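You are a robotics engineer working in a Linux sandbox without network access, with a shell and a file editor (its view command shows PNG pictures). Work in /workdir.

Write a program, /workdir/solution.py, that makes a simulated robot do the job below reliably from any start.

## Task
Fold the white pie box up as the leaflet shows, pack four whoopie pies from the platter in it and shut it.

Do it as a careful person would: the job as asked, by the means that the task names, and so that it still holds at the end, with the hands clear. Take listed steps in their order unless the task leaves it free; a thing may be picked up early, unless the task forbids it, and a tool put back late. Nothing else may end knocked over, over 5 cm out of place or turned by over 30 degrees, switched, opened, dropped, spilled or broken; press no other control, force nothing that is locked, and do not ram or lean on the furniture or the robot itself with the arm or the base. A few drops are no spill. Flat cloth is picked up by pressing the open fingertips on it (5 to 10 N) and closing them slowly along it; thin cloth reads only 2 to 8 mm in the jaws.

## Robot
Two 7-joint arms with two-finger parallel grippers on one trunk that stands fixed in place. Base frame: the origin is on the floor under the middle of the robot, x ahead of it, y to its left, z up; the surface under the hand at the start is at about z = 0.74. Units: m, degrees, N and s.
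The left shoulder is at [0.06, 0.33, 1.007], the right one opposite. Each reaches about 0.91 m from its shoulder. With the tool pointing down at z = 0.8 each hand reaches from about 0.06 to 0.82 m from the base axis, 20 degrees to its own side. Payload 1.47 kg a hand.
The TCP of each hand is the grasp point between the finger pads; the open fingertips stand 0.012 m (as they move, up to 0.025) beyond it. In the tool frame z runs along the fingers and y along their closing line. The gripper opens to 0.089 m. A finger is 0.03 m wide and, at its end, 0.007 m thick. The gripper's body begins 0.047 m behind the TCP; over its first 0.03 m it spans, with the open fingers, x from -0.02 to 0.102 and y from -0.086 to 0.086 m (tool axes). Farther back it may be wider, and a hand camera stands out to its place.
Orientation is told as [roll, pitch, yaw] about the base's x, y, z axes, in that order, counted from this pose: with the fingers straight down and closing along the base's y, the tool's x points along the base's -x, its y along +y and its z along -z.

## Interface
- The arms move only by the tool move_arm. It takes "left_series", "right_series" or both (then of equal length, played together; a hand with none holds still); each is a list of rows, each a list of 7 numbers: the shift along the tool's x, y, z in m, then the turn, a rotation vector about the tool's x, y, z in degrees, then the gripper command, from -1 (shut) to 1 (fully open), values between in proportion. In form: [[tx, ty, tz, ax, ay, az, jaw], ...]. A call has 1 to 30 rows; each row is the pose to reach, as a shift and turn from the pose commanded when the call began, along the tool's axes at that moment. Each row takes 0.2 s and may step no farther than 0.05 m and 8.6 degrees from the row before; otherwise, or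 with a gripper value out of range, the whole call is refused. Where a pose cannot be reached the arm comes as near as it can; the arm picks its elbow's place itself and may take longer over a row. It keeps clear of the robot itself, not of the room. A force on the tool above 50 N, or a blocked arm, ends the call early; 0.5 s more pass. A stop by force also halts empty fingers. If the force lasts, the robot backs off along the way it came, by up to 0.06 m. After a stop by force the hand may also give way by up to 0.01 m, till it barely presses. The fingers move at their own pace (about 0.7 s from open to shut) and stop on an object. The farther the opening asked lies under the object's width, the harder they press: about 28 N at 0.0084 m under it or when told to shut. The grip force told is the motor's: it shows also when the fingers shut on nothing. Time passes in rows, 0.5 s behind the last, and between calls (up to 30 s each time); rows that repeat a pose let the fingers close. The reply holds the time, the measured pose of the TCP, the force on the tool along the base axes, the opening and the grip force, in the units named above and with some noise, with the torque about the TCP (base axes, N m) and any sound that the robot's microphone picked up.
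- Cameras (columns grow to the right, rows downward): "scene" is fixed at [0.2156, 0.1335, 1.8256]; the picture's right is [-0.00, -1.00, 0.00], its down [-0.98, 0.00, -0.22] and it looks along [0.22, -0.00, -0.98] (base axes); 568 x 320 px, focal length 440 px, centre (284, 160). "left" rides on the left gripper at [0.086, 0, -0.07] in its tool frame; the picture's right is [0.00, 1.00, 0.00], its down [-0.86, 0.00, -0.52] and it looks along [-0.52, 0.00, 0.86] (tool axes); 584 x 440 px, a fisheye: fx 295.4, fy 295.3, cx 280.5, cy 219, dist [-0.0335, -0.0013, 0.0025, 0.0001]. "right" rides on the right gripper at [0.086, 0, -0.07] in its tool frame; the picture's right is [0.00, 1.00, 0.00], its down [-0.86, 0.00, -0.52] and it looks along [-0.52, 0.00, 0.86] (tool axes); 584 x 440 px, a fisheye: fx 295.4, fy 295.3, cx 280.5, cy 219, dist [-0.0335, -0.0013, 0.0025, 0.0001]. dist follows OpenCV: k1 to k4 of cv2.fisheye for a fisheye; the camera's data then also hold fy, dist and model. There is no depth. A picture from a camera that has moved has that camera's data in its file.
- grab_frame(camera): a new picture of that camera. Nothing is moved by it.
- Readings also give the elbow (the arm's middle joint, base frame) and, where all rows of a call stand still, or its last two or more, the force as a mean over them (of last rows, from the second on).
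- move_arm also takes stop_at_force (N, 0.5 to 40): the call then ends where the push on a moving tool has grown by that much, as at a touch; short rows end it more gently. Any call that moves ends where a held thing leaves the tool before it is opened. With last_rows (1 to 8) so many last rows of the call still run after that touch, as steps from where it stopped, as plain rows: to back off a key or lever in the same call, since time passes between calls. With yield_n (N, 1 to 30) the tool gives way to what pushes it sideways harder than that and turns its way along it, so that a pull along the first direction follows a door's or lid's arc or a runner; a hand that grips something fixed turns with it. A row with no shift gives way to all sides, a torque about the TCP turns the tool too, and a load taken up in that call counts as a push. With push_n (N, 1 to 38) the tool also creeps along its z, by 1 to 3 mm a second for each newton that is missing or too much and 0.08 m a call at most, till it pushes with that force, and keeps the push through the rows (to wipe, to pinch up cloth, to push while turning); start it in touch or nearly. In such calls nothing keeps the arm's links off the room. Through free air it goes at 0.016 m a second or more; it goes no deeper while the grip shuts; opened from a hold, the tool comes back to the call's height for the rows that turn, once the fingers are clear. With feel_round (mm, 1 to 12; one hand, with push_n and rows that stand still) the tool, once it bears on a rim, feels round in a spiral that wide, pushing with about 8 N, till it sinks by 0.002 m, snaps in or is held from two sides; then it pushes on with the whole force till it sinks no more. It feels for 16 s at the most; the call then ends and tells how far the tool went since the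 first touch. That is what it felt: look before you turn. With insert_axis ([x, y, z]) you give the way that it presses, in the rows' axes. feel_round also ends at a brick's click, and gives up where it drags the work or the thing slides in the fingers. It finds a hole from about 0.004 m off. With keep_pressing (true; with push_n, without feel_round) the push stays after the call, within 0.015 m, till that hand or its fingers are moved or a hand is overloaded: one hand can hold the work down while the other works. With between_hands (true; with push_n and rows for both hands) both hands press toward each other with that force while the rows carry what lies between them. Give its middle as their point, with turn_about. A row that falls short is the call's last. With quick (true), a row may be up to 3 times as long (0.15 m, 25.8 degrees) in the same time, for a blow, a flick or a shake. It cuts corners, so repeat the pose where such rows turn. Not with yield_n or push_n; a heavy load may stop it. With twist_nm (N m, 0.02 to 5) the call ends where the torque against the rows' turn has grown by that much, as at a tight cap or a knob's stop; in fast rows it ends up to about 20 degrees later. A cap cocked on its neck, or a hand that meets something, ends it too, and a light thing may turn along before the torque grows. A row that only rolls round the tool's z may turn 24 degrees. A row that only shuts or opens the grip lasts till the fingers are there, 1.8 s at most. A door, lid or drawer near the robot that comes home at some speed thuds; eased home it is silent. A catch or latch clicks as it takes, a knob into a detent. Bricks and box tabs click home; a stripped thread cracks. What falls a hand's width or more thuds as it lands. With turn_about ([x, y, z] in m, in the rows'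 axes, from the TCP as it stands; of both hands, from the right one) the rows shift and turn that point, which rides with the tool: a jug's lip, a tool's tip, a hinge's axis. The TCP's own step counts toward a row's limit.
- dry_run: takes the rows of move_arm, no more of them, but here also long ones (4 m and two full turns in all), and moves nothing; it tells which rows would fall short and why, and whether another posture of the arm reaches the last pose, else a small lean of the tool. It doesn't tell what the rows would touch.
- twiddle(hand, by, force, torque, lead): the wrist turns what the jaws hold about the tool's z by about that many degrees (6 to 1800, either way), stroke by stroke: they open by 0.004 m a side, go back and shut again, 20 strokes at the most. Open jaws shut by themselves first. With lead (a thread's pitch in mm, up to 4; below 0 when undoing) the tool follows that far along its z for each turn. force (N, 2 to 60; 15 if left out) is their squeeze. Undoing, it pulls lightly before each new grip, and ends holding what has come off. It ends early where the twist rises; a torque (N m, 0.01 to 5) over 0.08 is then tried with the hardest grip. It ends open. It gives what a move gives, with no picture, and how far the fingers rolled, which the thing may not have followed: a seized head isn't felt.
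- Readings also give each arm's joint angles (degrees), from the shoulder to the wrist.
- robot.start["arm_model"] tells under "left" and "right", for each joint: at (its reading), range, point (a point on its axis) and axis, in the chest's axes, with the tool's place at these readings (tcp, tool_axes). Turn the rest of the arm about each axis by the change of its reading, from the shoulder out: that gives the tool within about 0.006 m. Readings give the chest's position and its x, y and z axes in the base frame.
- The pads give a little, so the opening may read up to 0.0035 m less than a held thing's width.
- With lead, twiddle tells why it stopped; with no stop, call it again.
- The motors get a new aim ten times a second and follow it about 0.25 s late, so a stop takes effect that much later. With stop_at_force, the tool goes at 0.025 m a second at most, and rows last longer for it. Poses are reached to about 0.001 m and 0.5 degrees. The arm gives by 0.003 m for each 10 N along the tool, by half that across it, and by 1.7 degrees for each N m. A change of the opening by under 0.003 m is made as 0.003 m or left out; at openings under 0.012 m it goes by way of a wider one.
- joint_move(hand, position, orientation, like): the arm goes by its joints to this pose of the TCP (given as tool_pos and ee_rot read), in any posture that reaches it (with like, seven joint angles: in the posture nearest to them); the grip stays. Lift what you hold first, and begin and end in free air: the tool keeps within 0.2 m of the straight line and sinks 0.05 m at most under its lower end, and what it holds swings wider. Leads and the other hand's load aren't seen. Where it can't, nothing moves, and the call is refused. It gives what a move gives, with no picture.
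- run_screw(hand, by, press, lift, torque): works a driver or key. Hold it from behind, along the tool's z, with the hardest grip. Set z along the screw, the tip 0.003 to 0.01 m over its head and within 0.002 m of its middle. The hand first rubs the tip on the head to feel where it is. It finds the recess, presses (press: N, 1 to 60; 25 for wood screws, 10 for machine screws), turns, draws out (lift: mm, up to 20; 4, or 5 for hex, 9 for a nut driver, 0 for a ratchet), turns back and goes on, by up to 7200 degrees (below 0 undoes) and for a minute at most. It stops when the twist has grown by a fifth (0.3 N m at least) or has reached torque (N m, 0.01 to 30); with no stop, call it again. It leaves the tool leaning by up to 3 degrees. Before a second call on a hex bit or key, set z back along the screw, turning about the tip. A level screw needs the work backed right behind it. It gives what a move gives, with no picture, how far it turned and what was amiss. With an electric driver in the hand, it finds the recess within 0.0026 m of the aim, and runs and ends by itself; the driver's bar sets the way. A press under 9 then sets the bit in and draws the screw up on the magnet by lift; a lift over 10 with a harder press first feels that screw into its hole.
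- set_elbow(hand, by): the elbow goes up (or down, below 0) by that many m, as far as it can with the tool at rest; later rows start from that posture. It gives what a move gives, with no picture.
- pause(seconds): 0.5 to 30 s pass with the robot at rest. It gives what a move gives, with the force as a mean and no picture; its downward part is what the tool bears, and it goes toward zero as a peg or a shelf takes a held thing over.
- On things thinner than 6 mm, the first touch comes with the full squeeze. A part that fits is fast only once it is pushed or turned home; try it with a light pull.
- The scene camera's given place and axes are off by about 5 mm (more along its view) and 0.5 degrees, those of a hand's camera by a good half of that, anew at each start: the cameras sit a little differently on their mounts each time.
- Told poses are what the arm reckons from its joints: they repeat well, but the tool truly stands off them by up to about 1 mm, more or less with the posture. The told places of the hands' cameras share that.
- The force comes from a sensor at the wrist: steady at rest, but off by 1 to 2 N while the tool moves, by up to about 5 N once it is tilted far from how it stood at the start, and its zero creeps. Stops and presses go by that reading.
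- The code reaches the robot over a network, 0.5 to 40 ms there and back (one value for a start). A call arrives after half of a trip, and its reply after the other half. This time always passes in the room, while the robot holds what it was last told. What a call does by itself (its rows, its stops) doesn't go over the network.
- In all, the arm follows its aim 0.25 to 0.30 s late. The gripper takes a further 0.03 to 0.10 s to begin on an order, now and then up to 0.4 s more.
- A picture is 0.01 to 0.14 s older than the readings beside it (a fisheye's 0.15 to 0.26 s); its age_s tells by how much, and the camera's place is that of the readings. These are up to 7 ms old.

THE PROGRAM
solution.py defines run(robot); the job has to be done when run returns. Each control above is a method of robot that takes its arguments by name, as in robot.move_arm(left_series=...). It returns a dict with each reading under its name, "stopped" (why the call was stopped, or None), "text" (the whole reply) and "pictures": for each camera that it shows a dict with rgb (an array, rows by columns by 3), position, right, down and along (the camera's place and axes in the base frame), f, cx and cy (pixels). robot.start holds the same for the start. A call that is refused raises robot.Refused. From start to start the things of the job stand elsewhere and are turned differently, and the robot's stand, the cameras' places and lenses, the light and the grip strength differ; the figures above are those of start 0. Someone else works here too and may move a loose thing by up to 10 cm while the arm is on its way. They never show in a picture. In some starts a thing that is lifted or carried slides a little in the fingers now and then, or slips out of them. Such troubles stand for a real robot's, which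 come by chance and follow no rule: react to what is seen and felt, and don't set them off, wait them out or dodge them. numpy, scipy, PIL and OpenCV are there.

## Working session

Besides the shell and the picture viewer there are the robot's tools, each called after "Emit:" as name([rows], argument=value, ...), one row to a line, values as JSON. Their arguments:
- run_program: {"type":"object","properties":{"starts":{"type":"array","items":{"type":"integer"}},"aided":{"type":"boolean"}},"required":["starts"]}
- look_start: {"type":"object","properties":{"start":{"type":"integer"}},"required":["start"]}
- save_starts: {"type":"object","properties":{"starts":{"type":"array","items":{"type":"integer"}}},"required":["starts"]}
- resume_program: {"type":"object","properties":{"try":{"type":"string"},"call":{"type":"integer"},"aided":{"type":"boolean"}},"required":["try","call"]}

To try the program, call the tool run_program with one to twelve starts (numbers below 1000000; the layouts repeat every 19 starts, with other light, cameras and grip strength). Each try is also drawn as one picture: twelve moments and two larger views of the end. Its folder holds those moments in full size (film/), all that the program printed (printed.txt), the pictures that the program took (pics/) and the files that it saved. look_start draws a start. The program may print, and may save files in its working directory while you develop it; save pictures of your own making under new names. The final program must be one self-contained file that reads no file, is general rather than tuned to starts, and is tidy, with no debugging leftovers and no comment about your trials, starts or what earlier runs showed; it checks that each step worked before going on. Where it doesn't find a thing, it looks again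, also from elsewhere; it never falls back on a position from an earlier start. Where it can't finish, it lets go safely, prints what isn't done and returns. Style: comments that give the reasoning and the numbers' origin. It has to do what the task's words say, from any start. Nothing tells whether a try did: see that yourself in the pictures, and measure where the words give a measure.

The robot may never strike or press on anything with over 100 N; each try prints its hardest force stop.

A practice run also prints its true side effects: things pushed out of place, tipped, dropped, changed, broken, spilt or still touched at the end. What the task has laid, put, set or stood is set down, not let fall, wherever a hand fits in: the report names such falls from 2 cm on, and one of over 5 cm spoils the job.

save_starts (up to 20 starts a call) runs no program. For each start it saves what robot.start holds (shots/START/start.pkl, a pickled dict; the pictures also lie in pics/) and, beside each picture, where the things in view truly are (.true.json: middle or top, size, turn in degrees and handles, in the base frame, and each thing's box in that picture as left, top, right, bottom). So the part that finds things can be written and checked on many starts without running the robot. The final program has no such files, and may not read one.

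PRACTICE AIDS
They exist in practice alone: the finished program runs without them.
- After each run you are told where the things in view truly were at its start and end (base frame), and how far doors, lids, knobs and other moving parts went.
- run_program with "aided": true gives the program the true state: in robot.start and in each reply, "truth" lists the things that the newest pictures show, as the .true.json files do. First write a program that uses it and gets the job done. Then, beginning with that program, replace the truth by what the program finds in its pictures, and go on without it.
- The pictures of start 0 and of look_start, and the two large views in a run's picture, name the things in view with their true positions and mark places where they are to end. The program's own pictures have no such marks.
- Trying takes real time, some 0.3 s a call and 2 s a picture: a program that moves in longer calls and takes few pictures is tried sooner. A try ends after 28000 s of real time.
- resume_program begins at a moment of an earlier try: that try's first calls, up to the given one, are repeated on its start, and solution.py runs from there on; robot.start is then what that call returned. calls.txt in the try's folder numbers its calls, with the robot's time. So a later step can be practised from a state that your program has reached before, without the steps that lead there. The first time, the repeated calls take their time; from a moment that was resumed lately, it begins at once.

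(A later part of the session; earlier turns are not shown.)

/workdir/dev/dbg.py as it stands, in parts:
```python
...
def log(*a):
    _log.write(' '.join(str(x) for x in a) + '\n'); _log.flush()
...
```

Emit:
run_program(starts=[2,3,9,12,5,7], aided=true)

```text
start 2: the program ran to its end; ended at 615 s after 377 calls; force stops 0; side effects: none; picture: runs/036_start2/film.png
truly, at the start (base frame, m): white pie box middle [0.391, 0.222, 0.741], turned 20.0 degrees; whoopie pie middle [0.46, -0.125, 0.766], turned -58.0 degrees; white pie box inside top [0.391, 0.224, 0.743], turned 20.0 degrees; whoopie pie middle [0.583, -0.15, 0.766], turned 82.0 degrees; whoopie pie middle [0.505, -0.198, 0.766], turned 12.0 degrees; whoopie pie middle [0.538, -0.077, 0.766], turned 152.0 degrees; platter middle [0.522, -0.137, 0.746], turned -58.0 degrees; white pie box right side middle [0.502, 0.262, 0.741], turned to 0.0 degrees (shut 90.0, open 0.0); white pie box back wall middle [0.35, 0.337, 0.741], turned to -0.0 degrees (shut 90.0, open 0.0); white pie box right back ear middle [0.46, 0.376, 0.741], turned to 0.0 degrees (shut 90.0, open 0.0); leaflet middle [0.687, 0.251, 0.873], turned -88.0 degrees; white pie box front wall middle [0.433, 0.107, 0.741], turned to -0.0 degrees (shut 90.0, open 0.0); white pie box right front ear middle [0.543, 0.147, 0.741], turned to -0.0 degrees (shut 90.0, open 0.0); white pie box left side middle [0.281, 0.183, 0.741], turned to 0.0 degrees (shut 90.0, open 0.0); white pie box wall top middle [0.442, 0.08, 0.741], turned to -0.0 degrees (shut 90.0, open 0.0); white pie box left back ear middle [0.24, 0.297, 0.741], turned to 0.0 degrees (shut 90.0, open 0.0)
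truly, at the end (base frame, m): white pie box middle [0.392, 0.126, 0.741], turned 0.0 degrees; white pie box inside top [0.392, 0.128, 0.743], turned 0.0 degrees; white pie box wall top middle [0.392, 0.033, 0.793], turned to 86.2 degrees (shut 90.0, open 0.0); white pie box lid middle [0.392, 0.133, 0.792], turned to 92.8 degrees (shut 90.0, open 0.0); white pie box lid flap middle [0.392, 0.041, 0.77], turned to 86.9 degrees (shut 90.0, open 0.0); white pie box inner wall middle [0.392, 0.037, 0.768], turned to 93.0 degrees (shut 90.0, open 0.0); white pie box front wall middle [0.392, 0.029, 0.767], turned to 89.4 degrees (shut 90.0, open 0.0); white pie box left front ear middle [0.329, 0.033, 0.767], turned to 89.6 degrees (shut 90.0, open 0.0); white pie box back wall middle [0.392, 0.224, 0.767], turned to 87.5 degrees (shut 90.0, open 0.0); white pie box left back ear middle [0.329, 0.22, 0.767], turned to 89.6 degrees (shut 90.0, open 0.0); white pie box right lid wing middle [0.479, 0.13, 0.772], turned to 90.5 degrees (shut 90.0, open 0.0); white pie box left lid wing middle [0.306, 0.13, 0.772], turned to 92.1 degrees (shut 90.0, open 0.0); white pie box right side middle [0.484, 0.126, 0.767], turned to 89.3 degrees (shut 90.0, open 0.0); white pie box left side middle [0.3, 0.126, 0.767], turned to 89.3 degrees (shut 90.0, open 0.0); platter middle [0.522, -0.137, 0.746], turned -58.0 degrees; leaflet middle [0.687, 0.251, 0.873], turned -88.0 degrees
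truly, parts that move: white pie box right side turns from 90 (shut) to 0 (open) degrees: 0 at the start, 0 to 141.4 on the way, 89.3 at the end; white pie box back wall turns from 90 (shut) to 0 (open) degrees: -0 at the start, -0.6 to 90.5 on the way, 87.5 at the end; white pie box right back ear turns from 90 (shut) to 0 (open) degrees: 0 at the start, -14.2 to 148.1 on the way, 89.6 at the end; white pie box front wall turns from 90 (shut) to 0 (open) degrees: -0 at the start, -0 to 90.6 on the way, 89.4 at the end; white pie box right front ear turns from 90 (shut) to 0 (open) degrees: -0 at the start, -14.2 to 143.9 on the way, 89.6 at the end; white pie box left side turns from 90 (shut) to 0 (open) degrees: 0 at the start, 0 to 142 on the way, 89.3 at the end; white pie box wall top turns from 90 (shut) to 0 (open) degrees: -0 at the start, -0 to 96.8 on the way, 86.2 at the end; white pie box left back ear turns from 90 (shut) to 0 (open) degrees: 0 at the start, -16.1 to 152 on the way, 89.6 at the end

start 3: the program ran to its end; ended at 348 s after 224 calls; force stops 0; side effects: none; picture: runs/036_start3/film.png
truly, at the start (base frame, m): white pie box middle [0.388, 0.124, 0.741], turned -21.0 degrees; whoopie pie middle [0.467, -0.285, 0.766], turned 63.0 degrees; white pie box inside top [0.389, 0.126, 0.743], turned -21.0 degrees; whoopie pie middle [0.345, -0.255, 0.766], turned -77.0 degrees; whoopie pie middle [0.417, -0.208, 0.766], turned -147.0 degrees; whoopie pie middle [0.396, -0.332, 0.766], turned -7.0 degrees; white pie box right side middle [0.498, 0.083, 0.741], turned to 0.0 degrees (shut 90.0, open 0.0); white pie box right back ear middle [0.541, 0.197, 0.741], turned to 0.0 degrees (shut 90.0, open 0.0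); white pie box right front ear middle [0.454, -0.032, 0.741], turned to -0.0 degrees (shut 90.0, open 0.0); leaflet middle [0.768, 0.185, 0.873], turned -95.0 degrees; platter middle [0.406, -0.27, 0.746], turned -147.0 degrees; white pie box back wall middle [0.431, 0.238, 0.741], turned to -0.0 degrees (shut 90.0, open 0.0); white pie box front wall middle [0.345, 0.01, 0.741], turned to -0.0 degrees (shut 90.0, open 0.0); white pie box wall top middle [0.335, -0.017, 0.741], turned to -0.0 degrees (shut 90.0, open 0.0); white pie box right lid wing middle [0.574, 0.313, 0.741], turned to 0.0 degrees (shut 90.0, open 0.0); white pie box inner wall middle [0.325, -0.044, 0.741], turned to 0.0 degrees (shut 90.0, open 0.0)
truly, at the end (base frame, m): white pie box middle [0.428, 0.129, 0.742], turned 0.0 degrees; whoopie pie middle [0.467, -0.285, 0.766], turned 63.0 degrees; white pie box inside top [0.428, 0.13, 0.743], turned 0.0 degrees; whoopie pie middle [0.345, -0.255, 0.766], turned -77.0 degrees; whoopie pie middle [0.417, -0.208, 0.766], turned -147.0 degrees; whoopie pie middle [0.396, -0.332, 0.766], turned -7.0 degrees; white pie box wall top middle [0.428, 0.035, 0.793], turned to 84.4 degrees (shut 90.0, open 0.0); white pie box inner wall middle [0.428, 0.039, 0.768], turned to 94.8 degrees (shut 90.0, open 0.0); white pie box front wall middle [0.428, 0.032, 0.767], turned to 89.5 degrees (shut 90.0, open 0.0); white pie box left front ear middle [0.365, 0.035, 0.768], turned to 89.6 degrees (shut 90.0, open 0.0); white pie box right back ear middle [0.491, 0.225, 0.768], turned to 84.5 degrees (shut 90.0, open 0.0); white pie box left back ear middle [0.364, 0.224, 0.768], turned to 85.1 degrees (shut 90.0, open 0.0); white pie box back wall middle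 [0.427, 0.251, 0.741], turned to -0.0 degrees (shut 90.0, open 0.0); white pie box lid middle [0.427, 0.368, 0.741], turned to -0.0 degrees (shut 90.0, open 0.0); white pie box left side middle [0.336, 0.128, 0.767], turned to 88.9 degrees (shut 90.0, open 0.0); white pie box right side middle [0.52, 0.129, 0.767], turned to 88.9 degrees (shut 90.0, open 0.0)
truly, parts that move: white pie box right side turns from 90 (shut) to 0 (open) degrees: 0 at the start, 0 to 142.1 on the way, 88.9 at the end; white pie box right back ear turns from 90 (shut) to 0 (open) degrees: 0 at the start, -16.2 to 150 on the way, 84.5 at the end; white pie box right front ear turns from 90 (shut) to 0 (open) degrees: -0 at the start, -16.2 to 140.5 on the way, 89.6 at the end; white pie box back wall turns from 90 (shut) to 0 (open) degrees: -0 at the start, -0.2 to 0.6 on the way, -0 at the end; white pie box front wall turns from 90 (shut) to 0 (open) degrees: -0 at the start, -0 to 90.5 on the way, 89.5 at the end; white pie box wall top turns from 90 (shut) to 0 (open) degrees: -0 at the start, -0 to 97.2 on the way, 84.4 at the end; white pie box right lid wing turns from 90 (shut) to 0 (open) degrees: 0 at the start, 0 to 0.3 on the way, 0.3 at the end; white pie box inner wall turns from 90 (shut) to 0 (open) degrees: 0 at the start, 0 to 109.5 on the way, 94.8 at the end

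start 9: the program ran to its end; ended at 684 s after 427 calls; force stops 0; side effects: none; picture: runs/036_start9/film.png
truly, at the start (base frame, m): white pie box middle [0.414, 0.171, 0.741], turned -3.0 degrees; whoopie pie middle [0.495, -0.088, 0.766], turned -125.0 degrees; white pie box inside top [0.414, 0.173, 0.743], turned -3.0 degrees; whoopie pie middle [0.586, -0.08, 0.766], turned 165.0 degrees; whoopie pie middle [0.594, -0.165, 0.766], turned 95.0 degrees; whoopie pie middle [0.502, -0.173, 0.766], turned -55.0 degrees; white pie box back wall middle [0.42, 0.293, 0.741], turned to -0.0 degrees (shut 90.0, open 0.0); white pie box left side middle [0.297, 0.178, 0.741], turned to 0.0 degrees (shut 90.0, open 0.0); white pie box right side middle [0.531, 0.165, 0.741], turned to 0.0 degrees (shut 90.0, open 0.0); platter middle [0.544, -0.127, 0.746], turned 95.0 degrees; white pie box left back ear middle [0.304, 0.299, 0.741], turned to 0.0 degrees (shut 90.0, open 0.0); white pie box right back ear middle [0.537, 0.287, 0.741], turned to 0.0 degrees (shut 90.0, open 0.0); white pie box front wall middle [0.407, 0.049, 0.741], turned to -0.0 degrees (shut 90.0, open 0.0); white pie box wall top middle [0.405, 0.02, 0.741], turned to -0.0 degrees (shut 90.0, open 0.0); white pie box inner wall middle [0.404, -0.008, 0.741], turned to 0.0 degrees (shut 90.0, open 0.0); white pie box left front ear middle [0.29, 0.055, 0.741], turned to -0.0 degrees (shut 90.0, open 0.0)
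truly, at the end (base frame, m): white pie box middle [0.437, 0.126, 0.741], turned -2.0 degrees; white pie box inside top [0.437, 0.128, 0.743], turned -2.0 degrees; white pie box wall top middle [0.434, 0.033, 0.793], turned to 85.6 degrees (shut 90.0, open 0.0); white pie box lid middle [0.437, 0.134, 0.792], turned to 92.8 degrees (shut 90.0, open 0.0); white pie box lid flap middle [0.434, 0.041, 0.77], turned to 86.9 degrees (shut 90.0, open 0.0); white pie box inner wall middle [0.434, 0.037, 0.768], turned to 93.6 degrees (shut 90.0, open 0.0); white pie box front wall middle [0.433, 0.03, 0.767], turned to 89.5 degrees (shut 90.0, open 0.0); white pie box left front ear middle [0.371, 0.035, 0.767], turned to 89.6 degrees (shut 90.0, open 0.0); white pie box back wall middle [0.44, 0.224, 0.767], turned to 87.6 degrees (shut 90.0, open 0.0); white pie box left back ear middle [0.377, 0.222, 0.767], turned to 89.6 degrees (shut 90.0, open 0.0); white pie box right lid wing middle [0.524, 0.127, 0.772], turned to 90.2 degrees (shut 90.0, open 0.0); white pie box left lid wing middle [0.35, 0.133, 0.772], turned to 91.8 degrees (shut 90.0, open 0.0); white pie box right side middle [0.528, 0.123, 0.767], turned to 89.3 degrees (shut 90.0, open 0.0); white pie box left side middle [0.345, 0.129, 0.767], turned to 89.3 degrees (shut 90.0, open 0.0); platter middle [0.544, -0.127, 0.746], turned 95.0 degrees; leaflet middle [0.731, 0.342, 0.873], turned -93.0 degrees
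truly, parts that move: white pie box back wall turns from 90 (shut) to 0 (open) degrees: -0 at the start, -0.2 to 90.5 on the way, 87.6 at the end; white pie box left side turns from 90 (shut) to 0 (open) degrees: 0 at the start, 0 to 141.9 on the way, 89.3 at the end; white pie box right side turns from 90 (shut) to 0 (open) degrees: 0 at the start, 0 to 142.3 on the way, 89.3 at the end; white pie box left back ear turns from 90 (shut) to 0 (open) degrees: 0 at the start, -15.9 to 148.4 on the way, 89.6 at the end; white pie box right back ear turns from 90 (shut) to 0 (open) degrees: 0 at the start, -16.8 to 151.9 on the way, 89.6 at the end; white pie box front wall turns from 90 (shut) to 0 (open) degrees: -0 at the start, -0 to 90.6 on the way, 89.5 at the end; white pie box wall top turns from 90 (shut) to 0 (open) degrees: -0 at the start, -0 to 96.8 on the way, 85.6 at the end; white pie box inner wall turns from 90 (shut) to 0 (open) degrees: 0 at the start, 0 to 109.2 on the way, 93.6 at the end

start 12: the program ran to its end; ended at 704 s after 431 calls; force stops 0; side effects: none; picture: runs/036_start12/film.png
truly, at the start (base frame, m): white pie box middle [0.414, 0.116, 0.741], turned -30.0 degrees; whoopie pie middle [0.462, -0.196, 0.766], turned 172.0 degrees; white pie box inside top [0.415, 0.117, 0.743], turned -30.0 degrees; whoopie pie middle [0.389, -0.241, 0.766], turned -118.0 degrees; whoopie pie middle [0.437, -0.319, 0.766], turned 32.0 degrees; whoopie pie middle [0.51, -0.274, 0.766], turned 102.0 degrees; white pie box front wall middle [0.353, 0.01, 0.741], turned to -0.0 degrees (shut 90.0, open 0.0); platter middle [0.449, -0.258, 0.746], turned 32.0 degrees; white pie box wall top middle [0.338, -0.015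, 0.741], turned to -0.0 degrees (shut 90.0, open 0.0); white pie box inner wall middle [0.324, -0.039, 0.741], turned to 0.0 degrees (shut 90.0, open 0.0); white pie box right front ear middle [0.454, -0.049, 0.741], turned to -0.0 degrees (shut 90.0, open 0.0); white pie box right side middle [0.516, 0.057, 0.741], turned to 0.0 degrees (shut 90.0, open 0.0); white pie box left front ear middle [0.252, 0.069, 0.741], turned to -0.0 degrees (shut 90.0, open 0.0); white pie box left side middle [0.313, 0.175, 0.741], turned to 0.0 degrees (shut 90.0, open 0.0); white pie box back wall middle [0.476, 0.222, 0.741], turned to -0.0 degrees (shut 90.0, open 0.0); white pie box right back ear middle [0.577, 0.162, 0.741], turned to 0.0 degrees (shut 90.0, open 0.0)
truly, at the end (base frame, m): white pie box middle [0.438, 0.129, 0.741], turned -2.0 degrees; white pie box inside top [0.438, 0.13, 0.743], turned -2.0 degrees; white pie box wall top middle [0.435, 0.035, 0.793], turned to 87.9 degrees (shut 90.0, open 0.0); white pie box lid middle [0.438, 0.136, 0.792], turned to 92.6 degrees (shut 90.0, open 0.0); white pie box lid flap middle [0.435, 0.044, 0.771], turned to 87.1 degrees (shut 90.0, open 0.0); white pie box inner wall middle [0.435, 0.039, 0.768], turned to 91.3 degrees (shut 90.0, open 0.0); white pie box front wall middle [0.434, 0.032, 0.767], turned to 89.4 degrees (shut 90.0, open 0.0); white pie box left front ear middle [0.372, 0.038, 0.767], turned to 89.6 degrees (shut 90.0, open 0.0); white pie box back wall middle [0.441, 0.226, 0.767], turned to 87.5 degrees (shut 90.0, open 0.0); white pie box left back ear middle [0.378, 0.224, 0.767], turned to 89.5 degrees (shut 90.0, open 0.0); white pie box right lid wing middle [0.525, 0.129, 0.772],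 turned to 90.0 degrees (shut 90.0, open 0.0); white pie box left lid wing middle [0.352, 0.136, 0.772], turned to 91.3 degrees (shut 90.0, open 0.0); white pie box right side middle [0.53, 0.125, 0.767], turned to 89.3 degrees (shut 90.0, open 0.0); white pie box left side middle [0.346, 0.132, 0.767], turned to 89.3 degrees (shut 90.0, open 0.0); leaflet middle [0.755, 0.149, 0.873], turned -101.0 degrees; platter middle [0.449, -0.258, 0.746], turned 32.0 degrees
truly, parts that move: white pie box front wall turns from 90 (shut) to 0 (open) degrees: -0 at the start, -0 to 90.6 on the way, 89.4 at the end; white pie box wall top turns from 90 (shut) to 0 (open) degrees: -0 at the start, -0 to 96.8 on the way, 87.9 at the end; white pie box inner wall turns from 90 (shut) to 0 (open) degrees: 0 at the start, 0 to 109.3 on the way, 91.3 at the end; white pie box right front ear turns from 90 (shut) to 0 (open) degrees: -0 at the start, -15.7 to 145.7 on the way, 89.6 at the end; white pie box right side turns from 90 (shut) to 0 (open) degrees: 0 at the start, 0 to 141.9 on the way, 89.3 at the end; white pie box left front ear turns from 90 (shut) to 0 (open) degrees: -0 at the start, -15 to 143.5 on the way, 89.6 at the end; white pie box left side turns from 90 (shut) to 0 (open) degrees: 0 at the start, 0 to 141.8 on the way, 89.3 at the end; white pie box back wall turns from 90 (shut) to 0 (open) degrees: -0 at the start, -0.1 to 90.5 on the way, 87.5 at the end

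start 5: the program ran to its end; ended at 624 s after 391 calls; force stops 0; side effects: none; picture: runs/036_start5/film.png
truly, at the start (base frame, m): white pie box middle [0.464, 0.189, 0.741], turned -18.0 degrees; whoopie pie middle [0.43, -0.15, 0.766], turned 76.0 degrees; white pie box inside top [0.464, 0.191, 0.743], turned -18.0 degrees; whoopie pie middle [0.31, -0.113, 0.766], turned -64.0 degrees; whoopie pie middle [0.347, -0.19, 0.766], turned 6.0 degrees; whoopie pie middle [0.392, -0.072, 0.766], turned 146.0 degrees; white pie box front wall middle [0.425, 0.073, 0.741], turned to -0.0 degrees (shut 90.0, open 0.0); white pie box wall top middle [0.416, 0.046, 0.741], turned to -0.0 degrees (shut 90.0, open 0.0); white pie box left side middle [0.352, 0.226, 0.741], turned to 0.0 degrees (shut 90.0, open 0.0); white pie box left front ear middle [0.314, 0.109, 0.741], turned to -0.0 degrees (shut 90.0, open 0.0); white pie box inner wall middle [0.408, 0.019, 0.741], turned to 0.0 degrees (shut 90.0, open 0.0); white pie box right side middle [0.575, 0.153, 0.741], turned to 0.0 degrees (shut 90.0, open 0.0); platter middle [0.37, -0.131, 0.746], turned -64.0 degrees; white pie box right front ear middle [0.537, 0.036, 0.741], turned to -0.0 degrees (shut 90.0, open 0.0); white pie box back wall middle [0.502, 0.306, 0.741], turned to -0.0 degrees (shut 90.0, open 0.0); white pie box left back ear middle [0.39, 0.341, 0.741], turned to 0.0 degrees (shut 90.0, open 0.0)
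truly, at the end (base frame, m): white pie box middle [0.424, 0.125, 0.741], turned 0.0 degrees; white pie box inside top [0.424, 0.127, 0.743], turned 0.0 degrees; white pie box wall top middle [0.424, 0.031, 0.793], turned to 84.5 degrees (shut 90.0, open 0.0); white pie box lid middle [0.424, 0.132, 0.792], turned to 92.6 degrees (shut 90.0, open 0.0); white pie box lid flap middle [0.424, 0.04, 0.771], turned to 87.1 degrees (shut 90.0, open 0.0); white pie box inner wall middle [0.424, 0.035, 0.768], turned to 94.7 degrees (shut 90.0, open 0.0); white pie box front wall middle [0.424, 0.028, 0.767], turned to 89.5 degrees (shut 90.0, open 0.0); white pie box left front ear middle [0.362, 0.032, 0.767], turned to 89.6 degrees (shut 90.0, open 0.0); white pie box back wall middle [0.424, 0.223, 0.767], turned to 87.5 degrees (shut 90.0, open 0.0); white pie box left back ear middle [0.361, 0.218, 0.767], turned to 89.6 degrees (shut 90.0, open 0.0); white pie box right lid wing middle [0.511, 0.128, 0.772], turned to 90.3 degrees (shut 90.0, open 0.0); white pie box left lid wing middle [0.338, 0.129, 0.772], turned to 91.8 degrees (shut 90.0, open 0.0); white pie box right side middle [0.516, 0.125, 0.767], turned to 89.3 degrees (shut 90.0, open 0.0); white pie box left side middle [0.332, 0.125, 0.767], turned to 89.3 degrees (shut 90.0, open 0.0); platter middle [0.37, -0.131, 0.746], turned -64.0 degrees; leaflet middle [0.74, 0.252, 0.873], turned -103.0 degrees
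truly, parts that move: white pie box front wall turns from 90 (shut) to 0 (open) degrees: -0 at the start, -0 to 90.6 on the way, 89.5 at the end; white pie box wall top turns from 90 (shut) to 0 (open) degrees: -0 at the start, -0 to 97.7 on the way, 84.5 at the end; white pie box left side turns from 90 (shut) to 0 (open) degrees: 0 at the start, 0 to 142 on the way, 89.3 at the end; white pie box left front ear turns from 90 (shut) to 0 (open) degrees: -0 at the start, -16 to 145.3 on the way, 89.6 at the end; white pie box inner wall turns from 90 (shut) to 0 (open) degrees: 0 at the start, 0 to 109 on the way, 94.7 at the end; white pie box right side turns from 90 (shut) to 0 (open) degrees: 0 at the start, 0 to 142.1 on the way, 89.3 at the end; white pie box right front ear turns from 90 (shut) to 0 (open) degrees: -0 at the start, -16.4 to 141.3 on the way, 89.6 at the end; white pie box back wall turns from 90 (shut) to 0 (open) degrees: -0 at the start, -0.1 to 90.5 on the way, 87.5 at the end

start 7: the program ran to its end; ended at 664 s after 417 calls; force stops 0; side effects: none; picture: runs/036_start7/film.png
truly, at the start (base frame, m): white pie box middle [0.48, 0.09, 0.741], turned -9.0 degrees; whoopie pie middle [0.526, -0.239, 0.766], turned 172.0 degrees; white pie box inside top [0.481, 0.092, 0.743], turned -9.0 degrees; whoopie pie middle [0.536, -0.364, 0.766], turned 32.0 degrees; whoopie pie middle [0.469, -0.311, 0.766], turned -38.0 degrees; whoopie pie middle [0.593, -0.292, 0.766], turned 102.0 degrees; white pie box front wall middle [0.461, -0.03, 0.741], turned to -0.0 degrees (shut 90.0, open 0.0); white pie box wall top middle [0.456, -0.059, 0.741], turned to -0.0 degrees (shut 90.0, open 0.0); white pie box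 inner wall middle [0.452, -0.087, 0.741], turned to 0.0 degrees (shut 90.0, open 0.0); white pie box left side middle [0.365, 0.109, 0.741], turned to 0.0 degrees (shut 90.0, open 0.0); white pie box left front ear middle [0.345, -0.012, 0.741], turned to -0.0 degrees (shut 90.0, open 0.0); white pie box right side middle [0.596, 0.072, 0.741], turned to 0.0 degrees (shut 90.0, open 0.0); white pie box right front ear middle [0.577, -0.049, 0.741], turned to -0.0 degrees (shut 90.0, open 0.0); white pie box back wall middle [0.499, 0.211, 0.741], turned to -0.0 degrees (shut 90.0, open 0.0); white pie box left back ear middle [0.384, 0.229, 0.741], turned to 0.0 degrees (shut 90.0, open 0.0); white pie box right back ear middle [0.615, 0.192, 0.741], turned to 0.0 degrees (shut 90.0, open 0.0)
truly, at the end (base frame, m): white pie box middle [0.439, 0.129, 0.741], turned -2.0 degrees; white pie box inside top [0.439, 0.131, 0.743], turned -2.0 degrees; white pie box wall top middle [0.435, 0.035, 0.793], turned to 86.3 degrees (shut 90.0, open 0.0); white pie box lid middle [0.439, 0.136, 0.793], turned to 91.9 degrees (shut 90.0, open 0.0); white pie box lid flap middle [0.435, 0.044, 0.773], turned to 87.7 degrees (shut 90.0, open 0.0); white pie box inner wall middle [0.435, 0.039, 0.768], turned to 92.8 degrees (shut 90.0, open 0.0); white pie box front wall middle [0.435, 0.032, 0.767], turned to 89.4 degrees (shut 90.0, open 0.0); white pie box left front ear middle [0.373, 0.038, 0.767], turned to 89.6 degrees (shut 90.0, open 0.0); white pie box back wall middle [0.442, 0.227, 0.767], turned to 87.5 degrees (shut 90.0, open 0.0); white pie box left back ear middle [0.379, 0.225, 0.767], turned to 89.5 degrees (shut 90.0, open 0.0); white pie box right lid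 wing middle [0.526, 0.129, 0.773], turned to 90.1 degrees (shut 90.0, open 0.0); white pie box left lid wing middle [0.352, 0.136, 0.773], turned to 91.1 degrees (shut 90.0, open 0.0); white pie box right side middle [0.53, 0.125, 0.767], turned to 89.2 degrees (shut 90.0, open 0.0); white pie box left side middle [0.347, 0.132, 0.767], turned to 89.2 degrees (shut 90.0, open 0.0); leaflet middle [0.817, 0.109, 0.873], turned -95.0 degrees; platter middle [0.541, -0.295, 0.746], turned -38.0 degrees
truly, parts that move: white pie box front wall turns from 90 (shut) to 0 (open) degrees: -0 at the start, -0 to 90.6 on the way, 89.4 at the end; white pie box wall top turns from 90 (shut) to 0 (open) degrees: -0 at the start, -0 to 96.9 on the way, 86.3 at the end; white pie box inner wall turns from 90 (shut) to 0 (open) degrees: 0 at the start, 0 to 109.4 on the way, 92.8 at the end; white pie box left side turns from 90 (shut) to 0 (open) degrees: 0 at the start, 0 to 142.7 on the way, 89.2 at the end; white pie box left front ear turns from 90 (shut) to 0 (open) degrees: -0 at the start, -17.9 to 143.5 on the way, 89.6 at the end; white pie box right side turns from 90 (shut) to 0 (open) degrees: 0 at the start, 0 to 141.7 on the way, 89.2 at the end; white pie box right front ear turns from 90 (shut) to 0 (open) degrees: -0 at the start, -14.9 to 146.8 on the way, 89.6 at the end; white pie box back wall turns from 90 (shut) to 0 (open) degrees: -0 at the start, -0.1 to 90.5 on the way, 87.5 at the end
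```

```bash
cd /workdir; cat > show.sh <<'E'
#!/bin/bash
# compact view of a run's log
for d in "$@"; do echo "=========== $d"; grep -E '!!!|>>|Traceback|Error|^END' $d/log.txt | cut -c1-220; done
E
chmod +x show.sh; ./show.sh runs/036_*; grep -v '^     #' runs/036_start3/log.txt | cut -c1-260
```

```text
=========== runs/036_start12
   >> 141 ['heard: click, click']
   >> 191 ["left hand out of reach, approached as far as the arm can: row 6 (row 6: the arm would meet the robot's body; short by 0.003 m and 4.0 degrees)"]
!!! While trying to fold the near wing in: a hand could not reach its place.
   >> 210 ["left hand out of reach, approached as far as the arm can: row 6 (row 6: the arm would meet the robot's body; short by 0.003 m and 4.0 degrees)"]
!!! While trying to fold the near wing in: a hand could not reach its place.
   >> 229 ["left hand out of reach, approached as far as the arm can: row 5 (row 5: the arm would meet the robot's body; short by 0.002 m and 3.0 degrees)"]
!!! While trying to fold the near wing in: a hand could not reach its place.
!!! The box is folded, holds four pies and is shut.
END 431 704.3 {'wall top': 87.9, 'lid': 92.6, 'flap': 87.1, 'inner wall': 91.3, 'front wall': 89.4, 'far front ear': 89.6, 'near front ear': 89.6, 'back wall': 87.5, 'near back ear': 89.5, 'far wing': 90.0}
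=========== runs/036_start2
   >> 123 ['stopped in row 3 (right hand): the held thing left the tool; the commanded pose is now the measured one']
   >> 125 ['stopped in row 3 (right hand): the held thing left the tool; the commanded pose is now the measured one']
   >> 127 ['stopped in row 3 (right hand): the held thing left the tool; the commanded pose is now the measured one']
   >> 144 ['heard: click, click']
   >> 314 ['stopped in row 4 (right hand): the held thing left the tool; the commanded pose is now the measured one']
!!! The box is folded, holds four pies and is shut.
END 377 614.9 {'wall top': 86.2, 'lid': 92.8, 'flap': 86.9, 'inner wall': 93.0, 'front wall': 89.4, 'far front ear': 89.6, 'near front ear': 89.6, 'back wall': 87.5, 'far back ear': 89.6, 'near back ear': 89.6}
=========== runs/036_start3
   >> 124 ['stopped in row 3 (right hand): the held thing left the tool; the commanded pose is now the measured one']
   >> 141 ['heard: click, click']
   >> 184 ["left hand out of reach, approached as far as the arm can: row 1 (row 1: the arm would meet the robot's body; short by 0.036 m and 0.0 degrees)"]
!!! While trying to fold the near wing in: a hand could not reach its place.
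   >> 195 ["left hand out of reach, approached as far as the arm can: row 1 (row 1: the arm would meet the robot's body; short by 0.036 m and 0.0 degrees)"]
!!! While trying to fold the near wing in: a hand could not reach its place.
   >> 206 ["left hand out of reach, approached as far as the arm can: row 1 (row 1: the arm would meet the robot's body; short by 0.036 m and 0.0 degrees)"]
!!! While trying to fold the near wing in: a hand could not reach its place.
   >> 217 ["left hand out of reach, approached as far as the arm can: row 1 (row 1: the arm would meet the robot's body; short by 0.036 m and 0.0 degrees)"]
!!! While trying to fold the near wing in: a hand could not reach its place.
!!! Giving up: 4 tries to fold the near wing in failed. Not done: fold the near wing in, fold the far wing in, fold the flap in, raise the back wall and lid, pack four pies, shut the lid.
END 224 348.2 {'wall top': 84.4, 'inner wall': 94.8, 'front wall': 89.5, 'near front ear': 89.6, 'far front ear': 89.6, 'far back ear': 84.5, 'near back ear': 85.1, 'back wall': -0.0, 'lid': -0.0, 'near side': 88.9}
=========== runs/036_start5
   >> 126 ['stopped in row 3 (right hand): the held thing left the tool; the commanded pose is now the measured one']
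   >> 147 ['heard: click, click']
   >> 190 ["left hand out of reach, approached as far as the arm can: row 1 (row 1: the arm would meet the robot's body; short by 0.036 m and 0.0 degrees)"]
!!! While trying to fold the near wing in: a hand could not reach its place.
!!! The box is folded, holds four pies and is shut.
END 391 624.1 {'wall top': 84.5, 'lid': 92.6, 'flap': 87.1, 'inner wall': 94.7, 'front wall': 89.5, 'far front ear': 89.6, 'near front ear': 89.6, 'back wall': 87.5, 'near back ear': 89.6, 'far wing': 90.3}
=========== runs/036_start7
   >> 124 ['stopped in row 3 (right hand): the held thing left the tool; the commanded pose is now the measured one']
   >> 127 ['stopped in row 4 (right hand): the held thing left the tool; the commanded pose is now the measured one']
   >> 142 ['heard: click, click']
   >> 192 ["left hand out of reach, approached as far as the arm can: row 6 (row 6: the arm would meet the robot's body; short by 0.003 m and 4.0 degrees)"]
!!! While trying to fold the near wing in: a hand could not reach its place.
   >> 211 ["left hand out of reach, approached as far as the arm can: row 5 (row 5: the arm would meet the robot's body; short by 0.002 m and 3.0 degrees)"]
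!!! While trying to fold the near wing in: a hand could not reach its place.
   >> 351 ['stopped in row 4 (right hand): the held thing left the tool; the commanded pose is now the measured one']
   >> 352 ['stopped in row 1 (right hand): the held thing left the tool; the commanded pose is now the measured one']
   >> 353 ['stopped in row 1 (right hand): the held thing left the tool; the commanded pose is now the measured one']
!!! The box is folded, holds four pies and is shut.
END 417 664.1 {'wall top': 86.3, 'lid': 91.9, 'flap': 87.7, 'inner wall': 92.8, 'front wall': 89.4, 'far front ear': 89.6, 'near front ear': 89.6, 'back wall': 87.5, 'near back ear': 89.5, 'far wing': 90.1}
=========== runs/036_start9
   >> 124 ['stopped in row 3 (right hand): the held thing left the tool; the commanded pose is now the measured one']
   >> 126 ['stopped in row 3 (right hand): the held thing left the tool; the commanded pose is now the measured one']
   >> 143 ['heard: click, click']
   >> 193 ["left hand out of reach, approached as far as the arm can: row 6 (row 6: the arm would meet the robot's body; short by 0.003 m and 4.0 degrees)"]
!!! While trying to fold the near wing in: a hand could not reach its place.
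   >> 212 ["left hand out of reach, approached as far as the arm can: row 4 (row 4: the arm would meet the robot's body; short by 0.002 m and 3.0 degrees)"]
!!! While trying to fold the near wing in: a hand could not reach its place.
!!! While trying to fold the near wing in: the fingers did not land on the table beside the card.
   >> 381 ['stopped in row 4 (right hand): the held thing left the tool; the commanded pose is now the measured one']
!!! The box is folded, holds four pies and is shut.
END 427 683.5 {'wall top': 85.6, 'lid': 92.8, 'flap': 86.9, 'inner wall': 93.6, 'front wall': 89.5, 'far front ear': 89.6, 'near front ear': 89.6, 'back wall': 87.6, 'near back ear': 89.6, 'far wing': 90.2}
   jm 1 left t2 [  14.  -28.  -11.  129.   -5.   78. -140.] elbow 1.29 err [ 1.  -0.6 -0.2]
   jm 2 right t9 [  48.  -24.  -22.  125.   -9.   78. -150.] elbow 1.294 err [-0.3  0.3  0.5]
#11 SURVEY q 1.0 [387.2 124.1 -21.3] err [-1.   0.1 -0.6] {} clicks 0 t17 [(223, -352, 26), (98, -369, 26), (148, -299, 26), (174, -422, 26)] J [-15 -20   5 130   2  70 -11] [ 65  22 -19  82   8  77  46]
   mounts {'left': array([ 1.6, -0.8,  0.4,  0.1,  0.3, -0.5]), 'right': array([ 1. , -1.6,  3.9, -0.1,  0.6, -0.5])}
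== raise_side -1 call 11
== slide_blank call 11 15 [425. 260.   0.]
   confirm q 0.98 [0.4 0.3 0. ]
#22 LOOK q 1.0 [420.1 245.4  -4.3] err [-0.8  0.2 -0.7] {} clicks 0 t35  J [  -4  -18  -11  129   -4   70 -158] [  52   30    2   70   -1   80 -125]
   confirm q 0.88 [ 1.8 -1.5  0.2]
#44 LOOK q 0.99 [419.9 245.1  -4.4] err [-1.2  0.1 -0.7] {'near side': (80, 80.5)} clicks 0 t74  J [   1  -21  -14  130   -5   70 -155] [  49   27    6   74   -3   79 -125]
== raise_side 1 call 44
   confirm q 0.90 [2.9 4.3 0.1]
#65 LOOK q 0.98 [419.3 244.6  -4.3] err [-1.1 -0.  -0.6] {'far side': (80, 80.9), 'far front ear': (0, -3.5), 'far back ear': (0, -3.5)} clicks 0 t114  J [-127   38  126  128  -30   79 -132] [  48   27    8   75   -4   79 -124]
== fold_ears front call 65
   confirm q 0.95 [ 3.8 -2.   0.2]
#84 LOOK q 0.98 [419.3 244.7  -4.3] err [-0.9 -0.1 -0.6] {'near side': (79, 75.9), 'near front ear': (82, 82.4), 'far front ear': (81, 78.9), 'far back ear': (0, -3.5)} clicks 0 t150  J [-117   48  122  127  -39   85 -125] [  46   27   11   75   -5   79 -123]
== raise_front call 84
   confirm q 0.88 [ 1.5 -0.2  0.1]
#104 LOOK q 0.99 [418.6 244.   -4.3] err [-1.3 -0.6 -0.8] {'front wall': (43, 39.4), 'far back ear': (0, -3.5)} clicks 0 t182  J [-117   49  123  128  -39   85 -124] [  48   26    7   76   -3   78 -125]
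== roll_front call 104
   confirm q 0.98 [ 3.4 -0.3  0.2]
   >> 124 ['stopped in row 3 (right hand): the held thing left the tool; the commanded pose is now the measured one']
   >> 141 ['heard: click, click']
#150 LOOK q 0.97 [416.7 243.4  -5. ] err [-1.  -1.1 -0.5] {'front wall': (90, 89.4), 'wall top': (85, 84.8), 'inner wall': (94, 94.3), 'near side': (89, None), 'near front ear': (90, 89.6), 'far side': (88, 88.9), 'far front ear': (90, 89.6), 'far back ear': (
== fold_ears back call 150
== slide_tray call 150 12 [425. 130.   0.]
   confirm q 0.94 [-2.5 -1.6 -0.1]
#161 LOOK q 0.98 [425.9 127.7  -0.5] err [-1.  -1.3 -0.5] {'far back ear': (0, -3.5)} clicks 2 t263  J [-108   42  127  129  -33   80 -112] [  33    8   13  101   -2   71 -134]
   confirm q 0.95 [-1.3  0.5  0.1]
#179 LOOK q 0.98 [427.  127.2  -0.4] err [-0.6 -1.4 -0.7] {'near back ear': (84, 85.1), 'far back ear': (78, 84.5)} clicks 2 t295  J [-109   40  127  129  -31   79 -113] [   4   10   45  101   -8   71 -130]
== crease_wing -1 call 179
   confirm q 0.90 [-0.3 -1.3 -0. ]
   >> 184 ["left hand out of reach, approached as far as the arm can: row 1 (row 1: the arm would meet the robot's body; short by 0.036 m and 0.0 degrees)"]
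!!! While trying to fold the near wing in: a hand could not reach its place.
#190 LOOK q 0.99 [426.9 127.1  -0.4] err [-0.7 -1.5 -0.7] {'near wing': (0, None), 'far back ear': (78, 84.5)} clicks 2 t308  J [ -96   52  122  128  -42   88 -103] [   7   10   42  101   -7   71 -130]
== crease_wing -1 call 190
   confirm q 0.95 [ 1.5 -1.8  0.1]
   >> 195 ["left hand out of reach, approached as far as the arm can: row 1 (row 1: the arm would meet the robot's body; short by 0.036 m and 0.0 degrees)"]
!!! While trying to fold the near wing in: a hand could not reach its place.
#201 LOOK q 0.98 [427.  126.9  -0.3] err [-0.6 -1.8 -0.7] {'near wing': (0, None), 'far back ear': (77, 84.5)} clicks 2 t321  J [ -96   53  122  128  -42   89 -102] [   5   10   44  101   -7   71 -130]
== crease_wing -1 call 201
   confirm q 0.91 [-1.2 -0.8 -0.1]
   >> 206 ["left hand out of reach, approached as far as the arm can: row 1 (row 1: the arm would meet the robot's body; short by 0.036 m and 0.0 degrees)"]
!!! While trying to fold the near wing in: a hand could not reach its place.
#212 LOOK q 0.98 [427.  127.3  -0.3] err [-0.6 -1.4 -0.6] {'near wing': (0, None), 'far back ear': (77, 84.5)} clicks 2 t334  J [ -96   52  122  128  -42   88 -103] [   8   10   40  101   -7   71 -130]
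== crease_wing -1 call 212
   confirm q 0.95 [-0.6 -1.2 -0. ]
   >> 217 ["left hand out of reach, approached as far as the arm can: row 1 (row 1: the arm would meet the robot's body; short by 0.036 m and 0.0 degrees)"]
!!! While trying to fold the near wing in: a hand could not reach its place.
#223 LOOK q 0.98 [427.  127.1  -0.3] err [-0.6 -1.6 -0.6] {'near wing': (0, None), 'far back ear': (77, 84.5)} clicks 2 t347  J [ -96   53  122  127  -42   89 -103] [   4   10   44  101   -8   71 -130]
!!! Giving up: 4 tries to fold the near wing in failed. Not done: fold the near wing in, fold the far wing in, fold the flap in, raise the back wall and lid, pack four pies, shut the lid.
END 224 348.2 {'wall top': 84.4, 'inner wall': 94.8, 'front wall': 89.5, 'near front ear': 89.6, 'far front ear': 89.6, 'far back ear': 84.5, 'near back ear': 85.1, 'back wall': -0.0, 'lid': -0.0, 'near side': 88.9}
```

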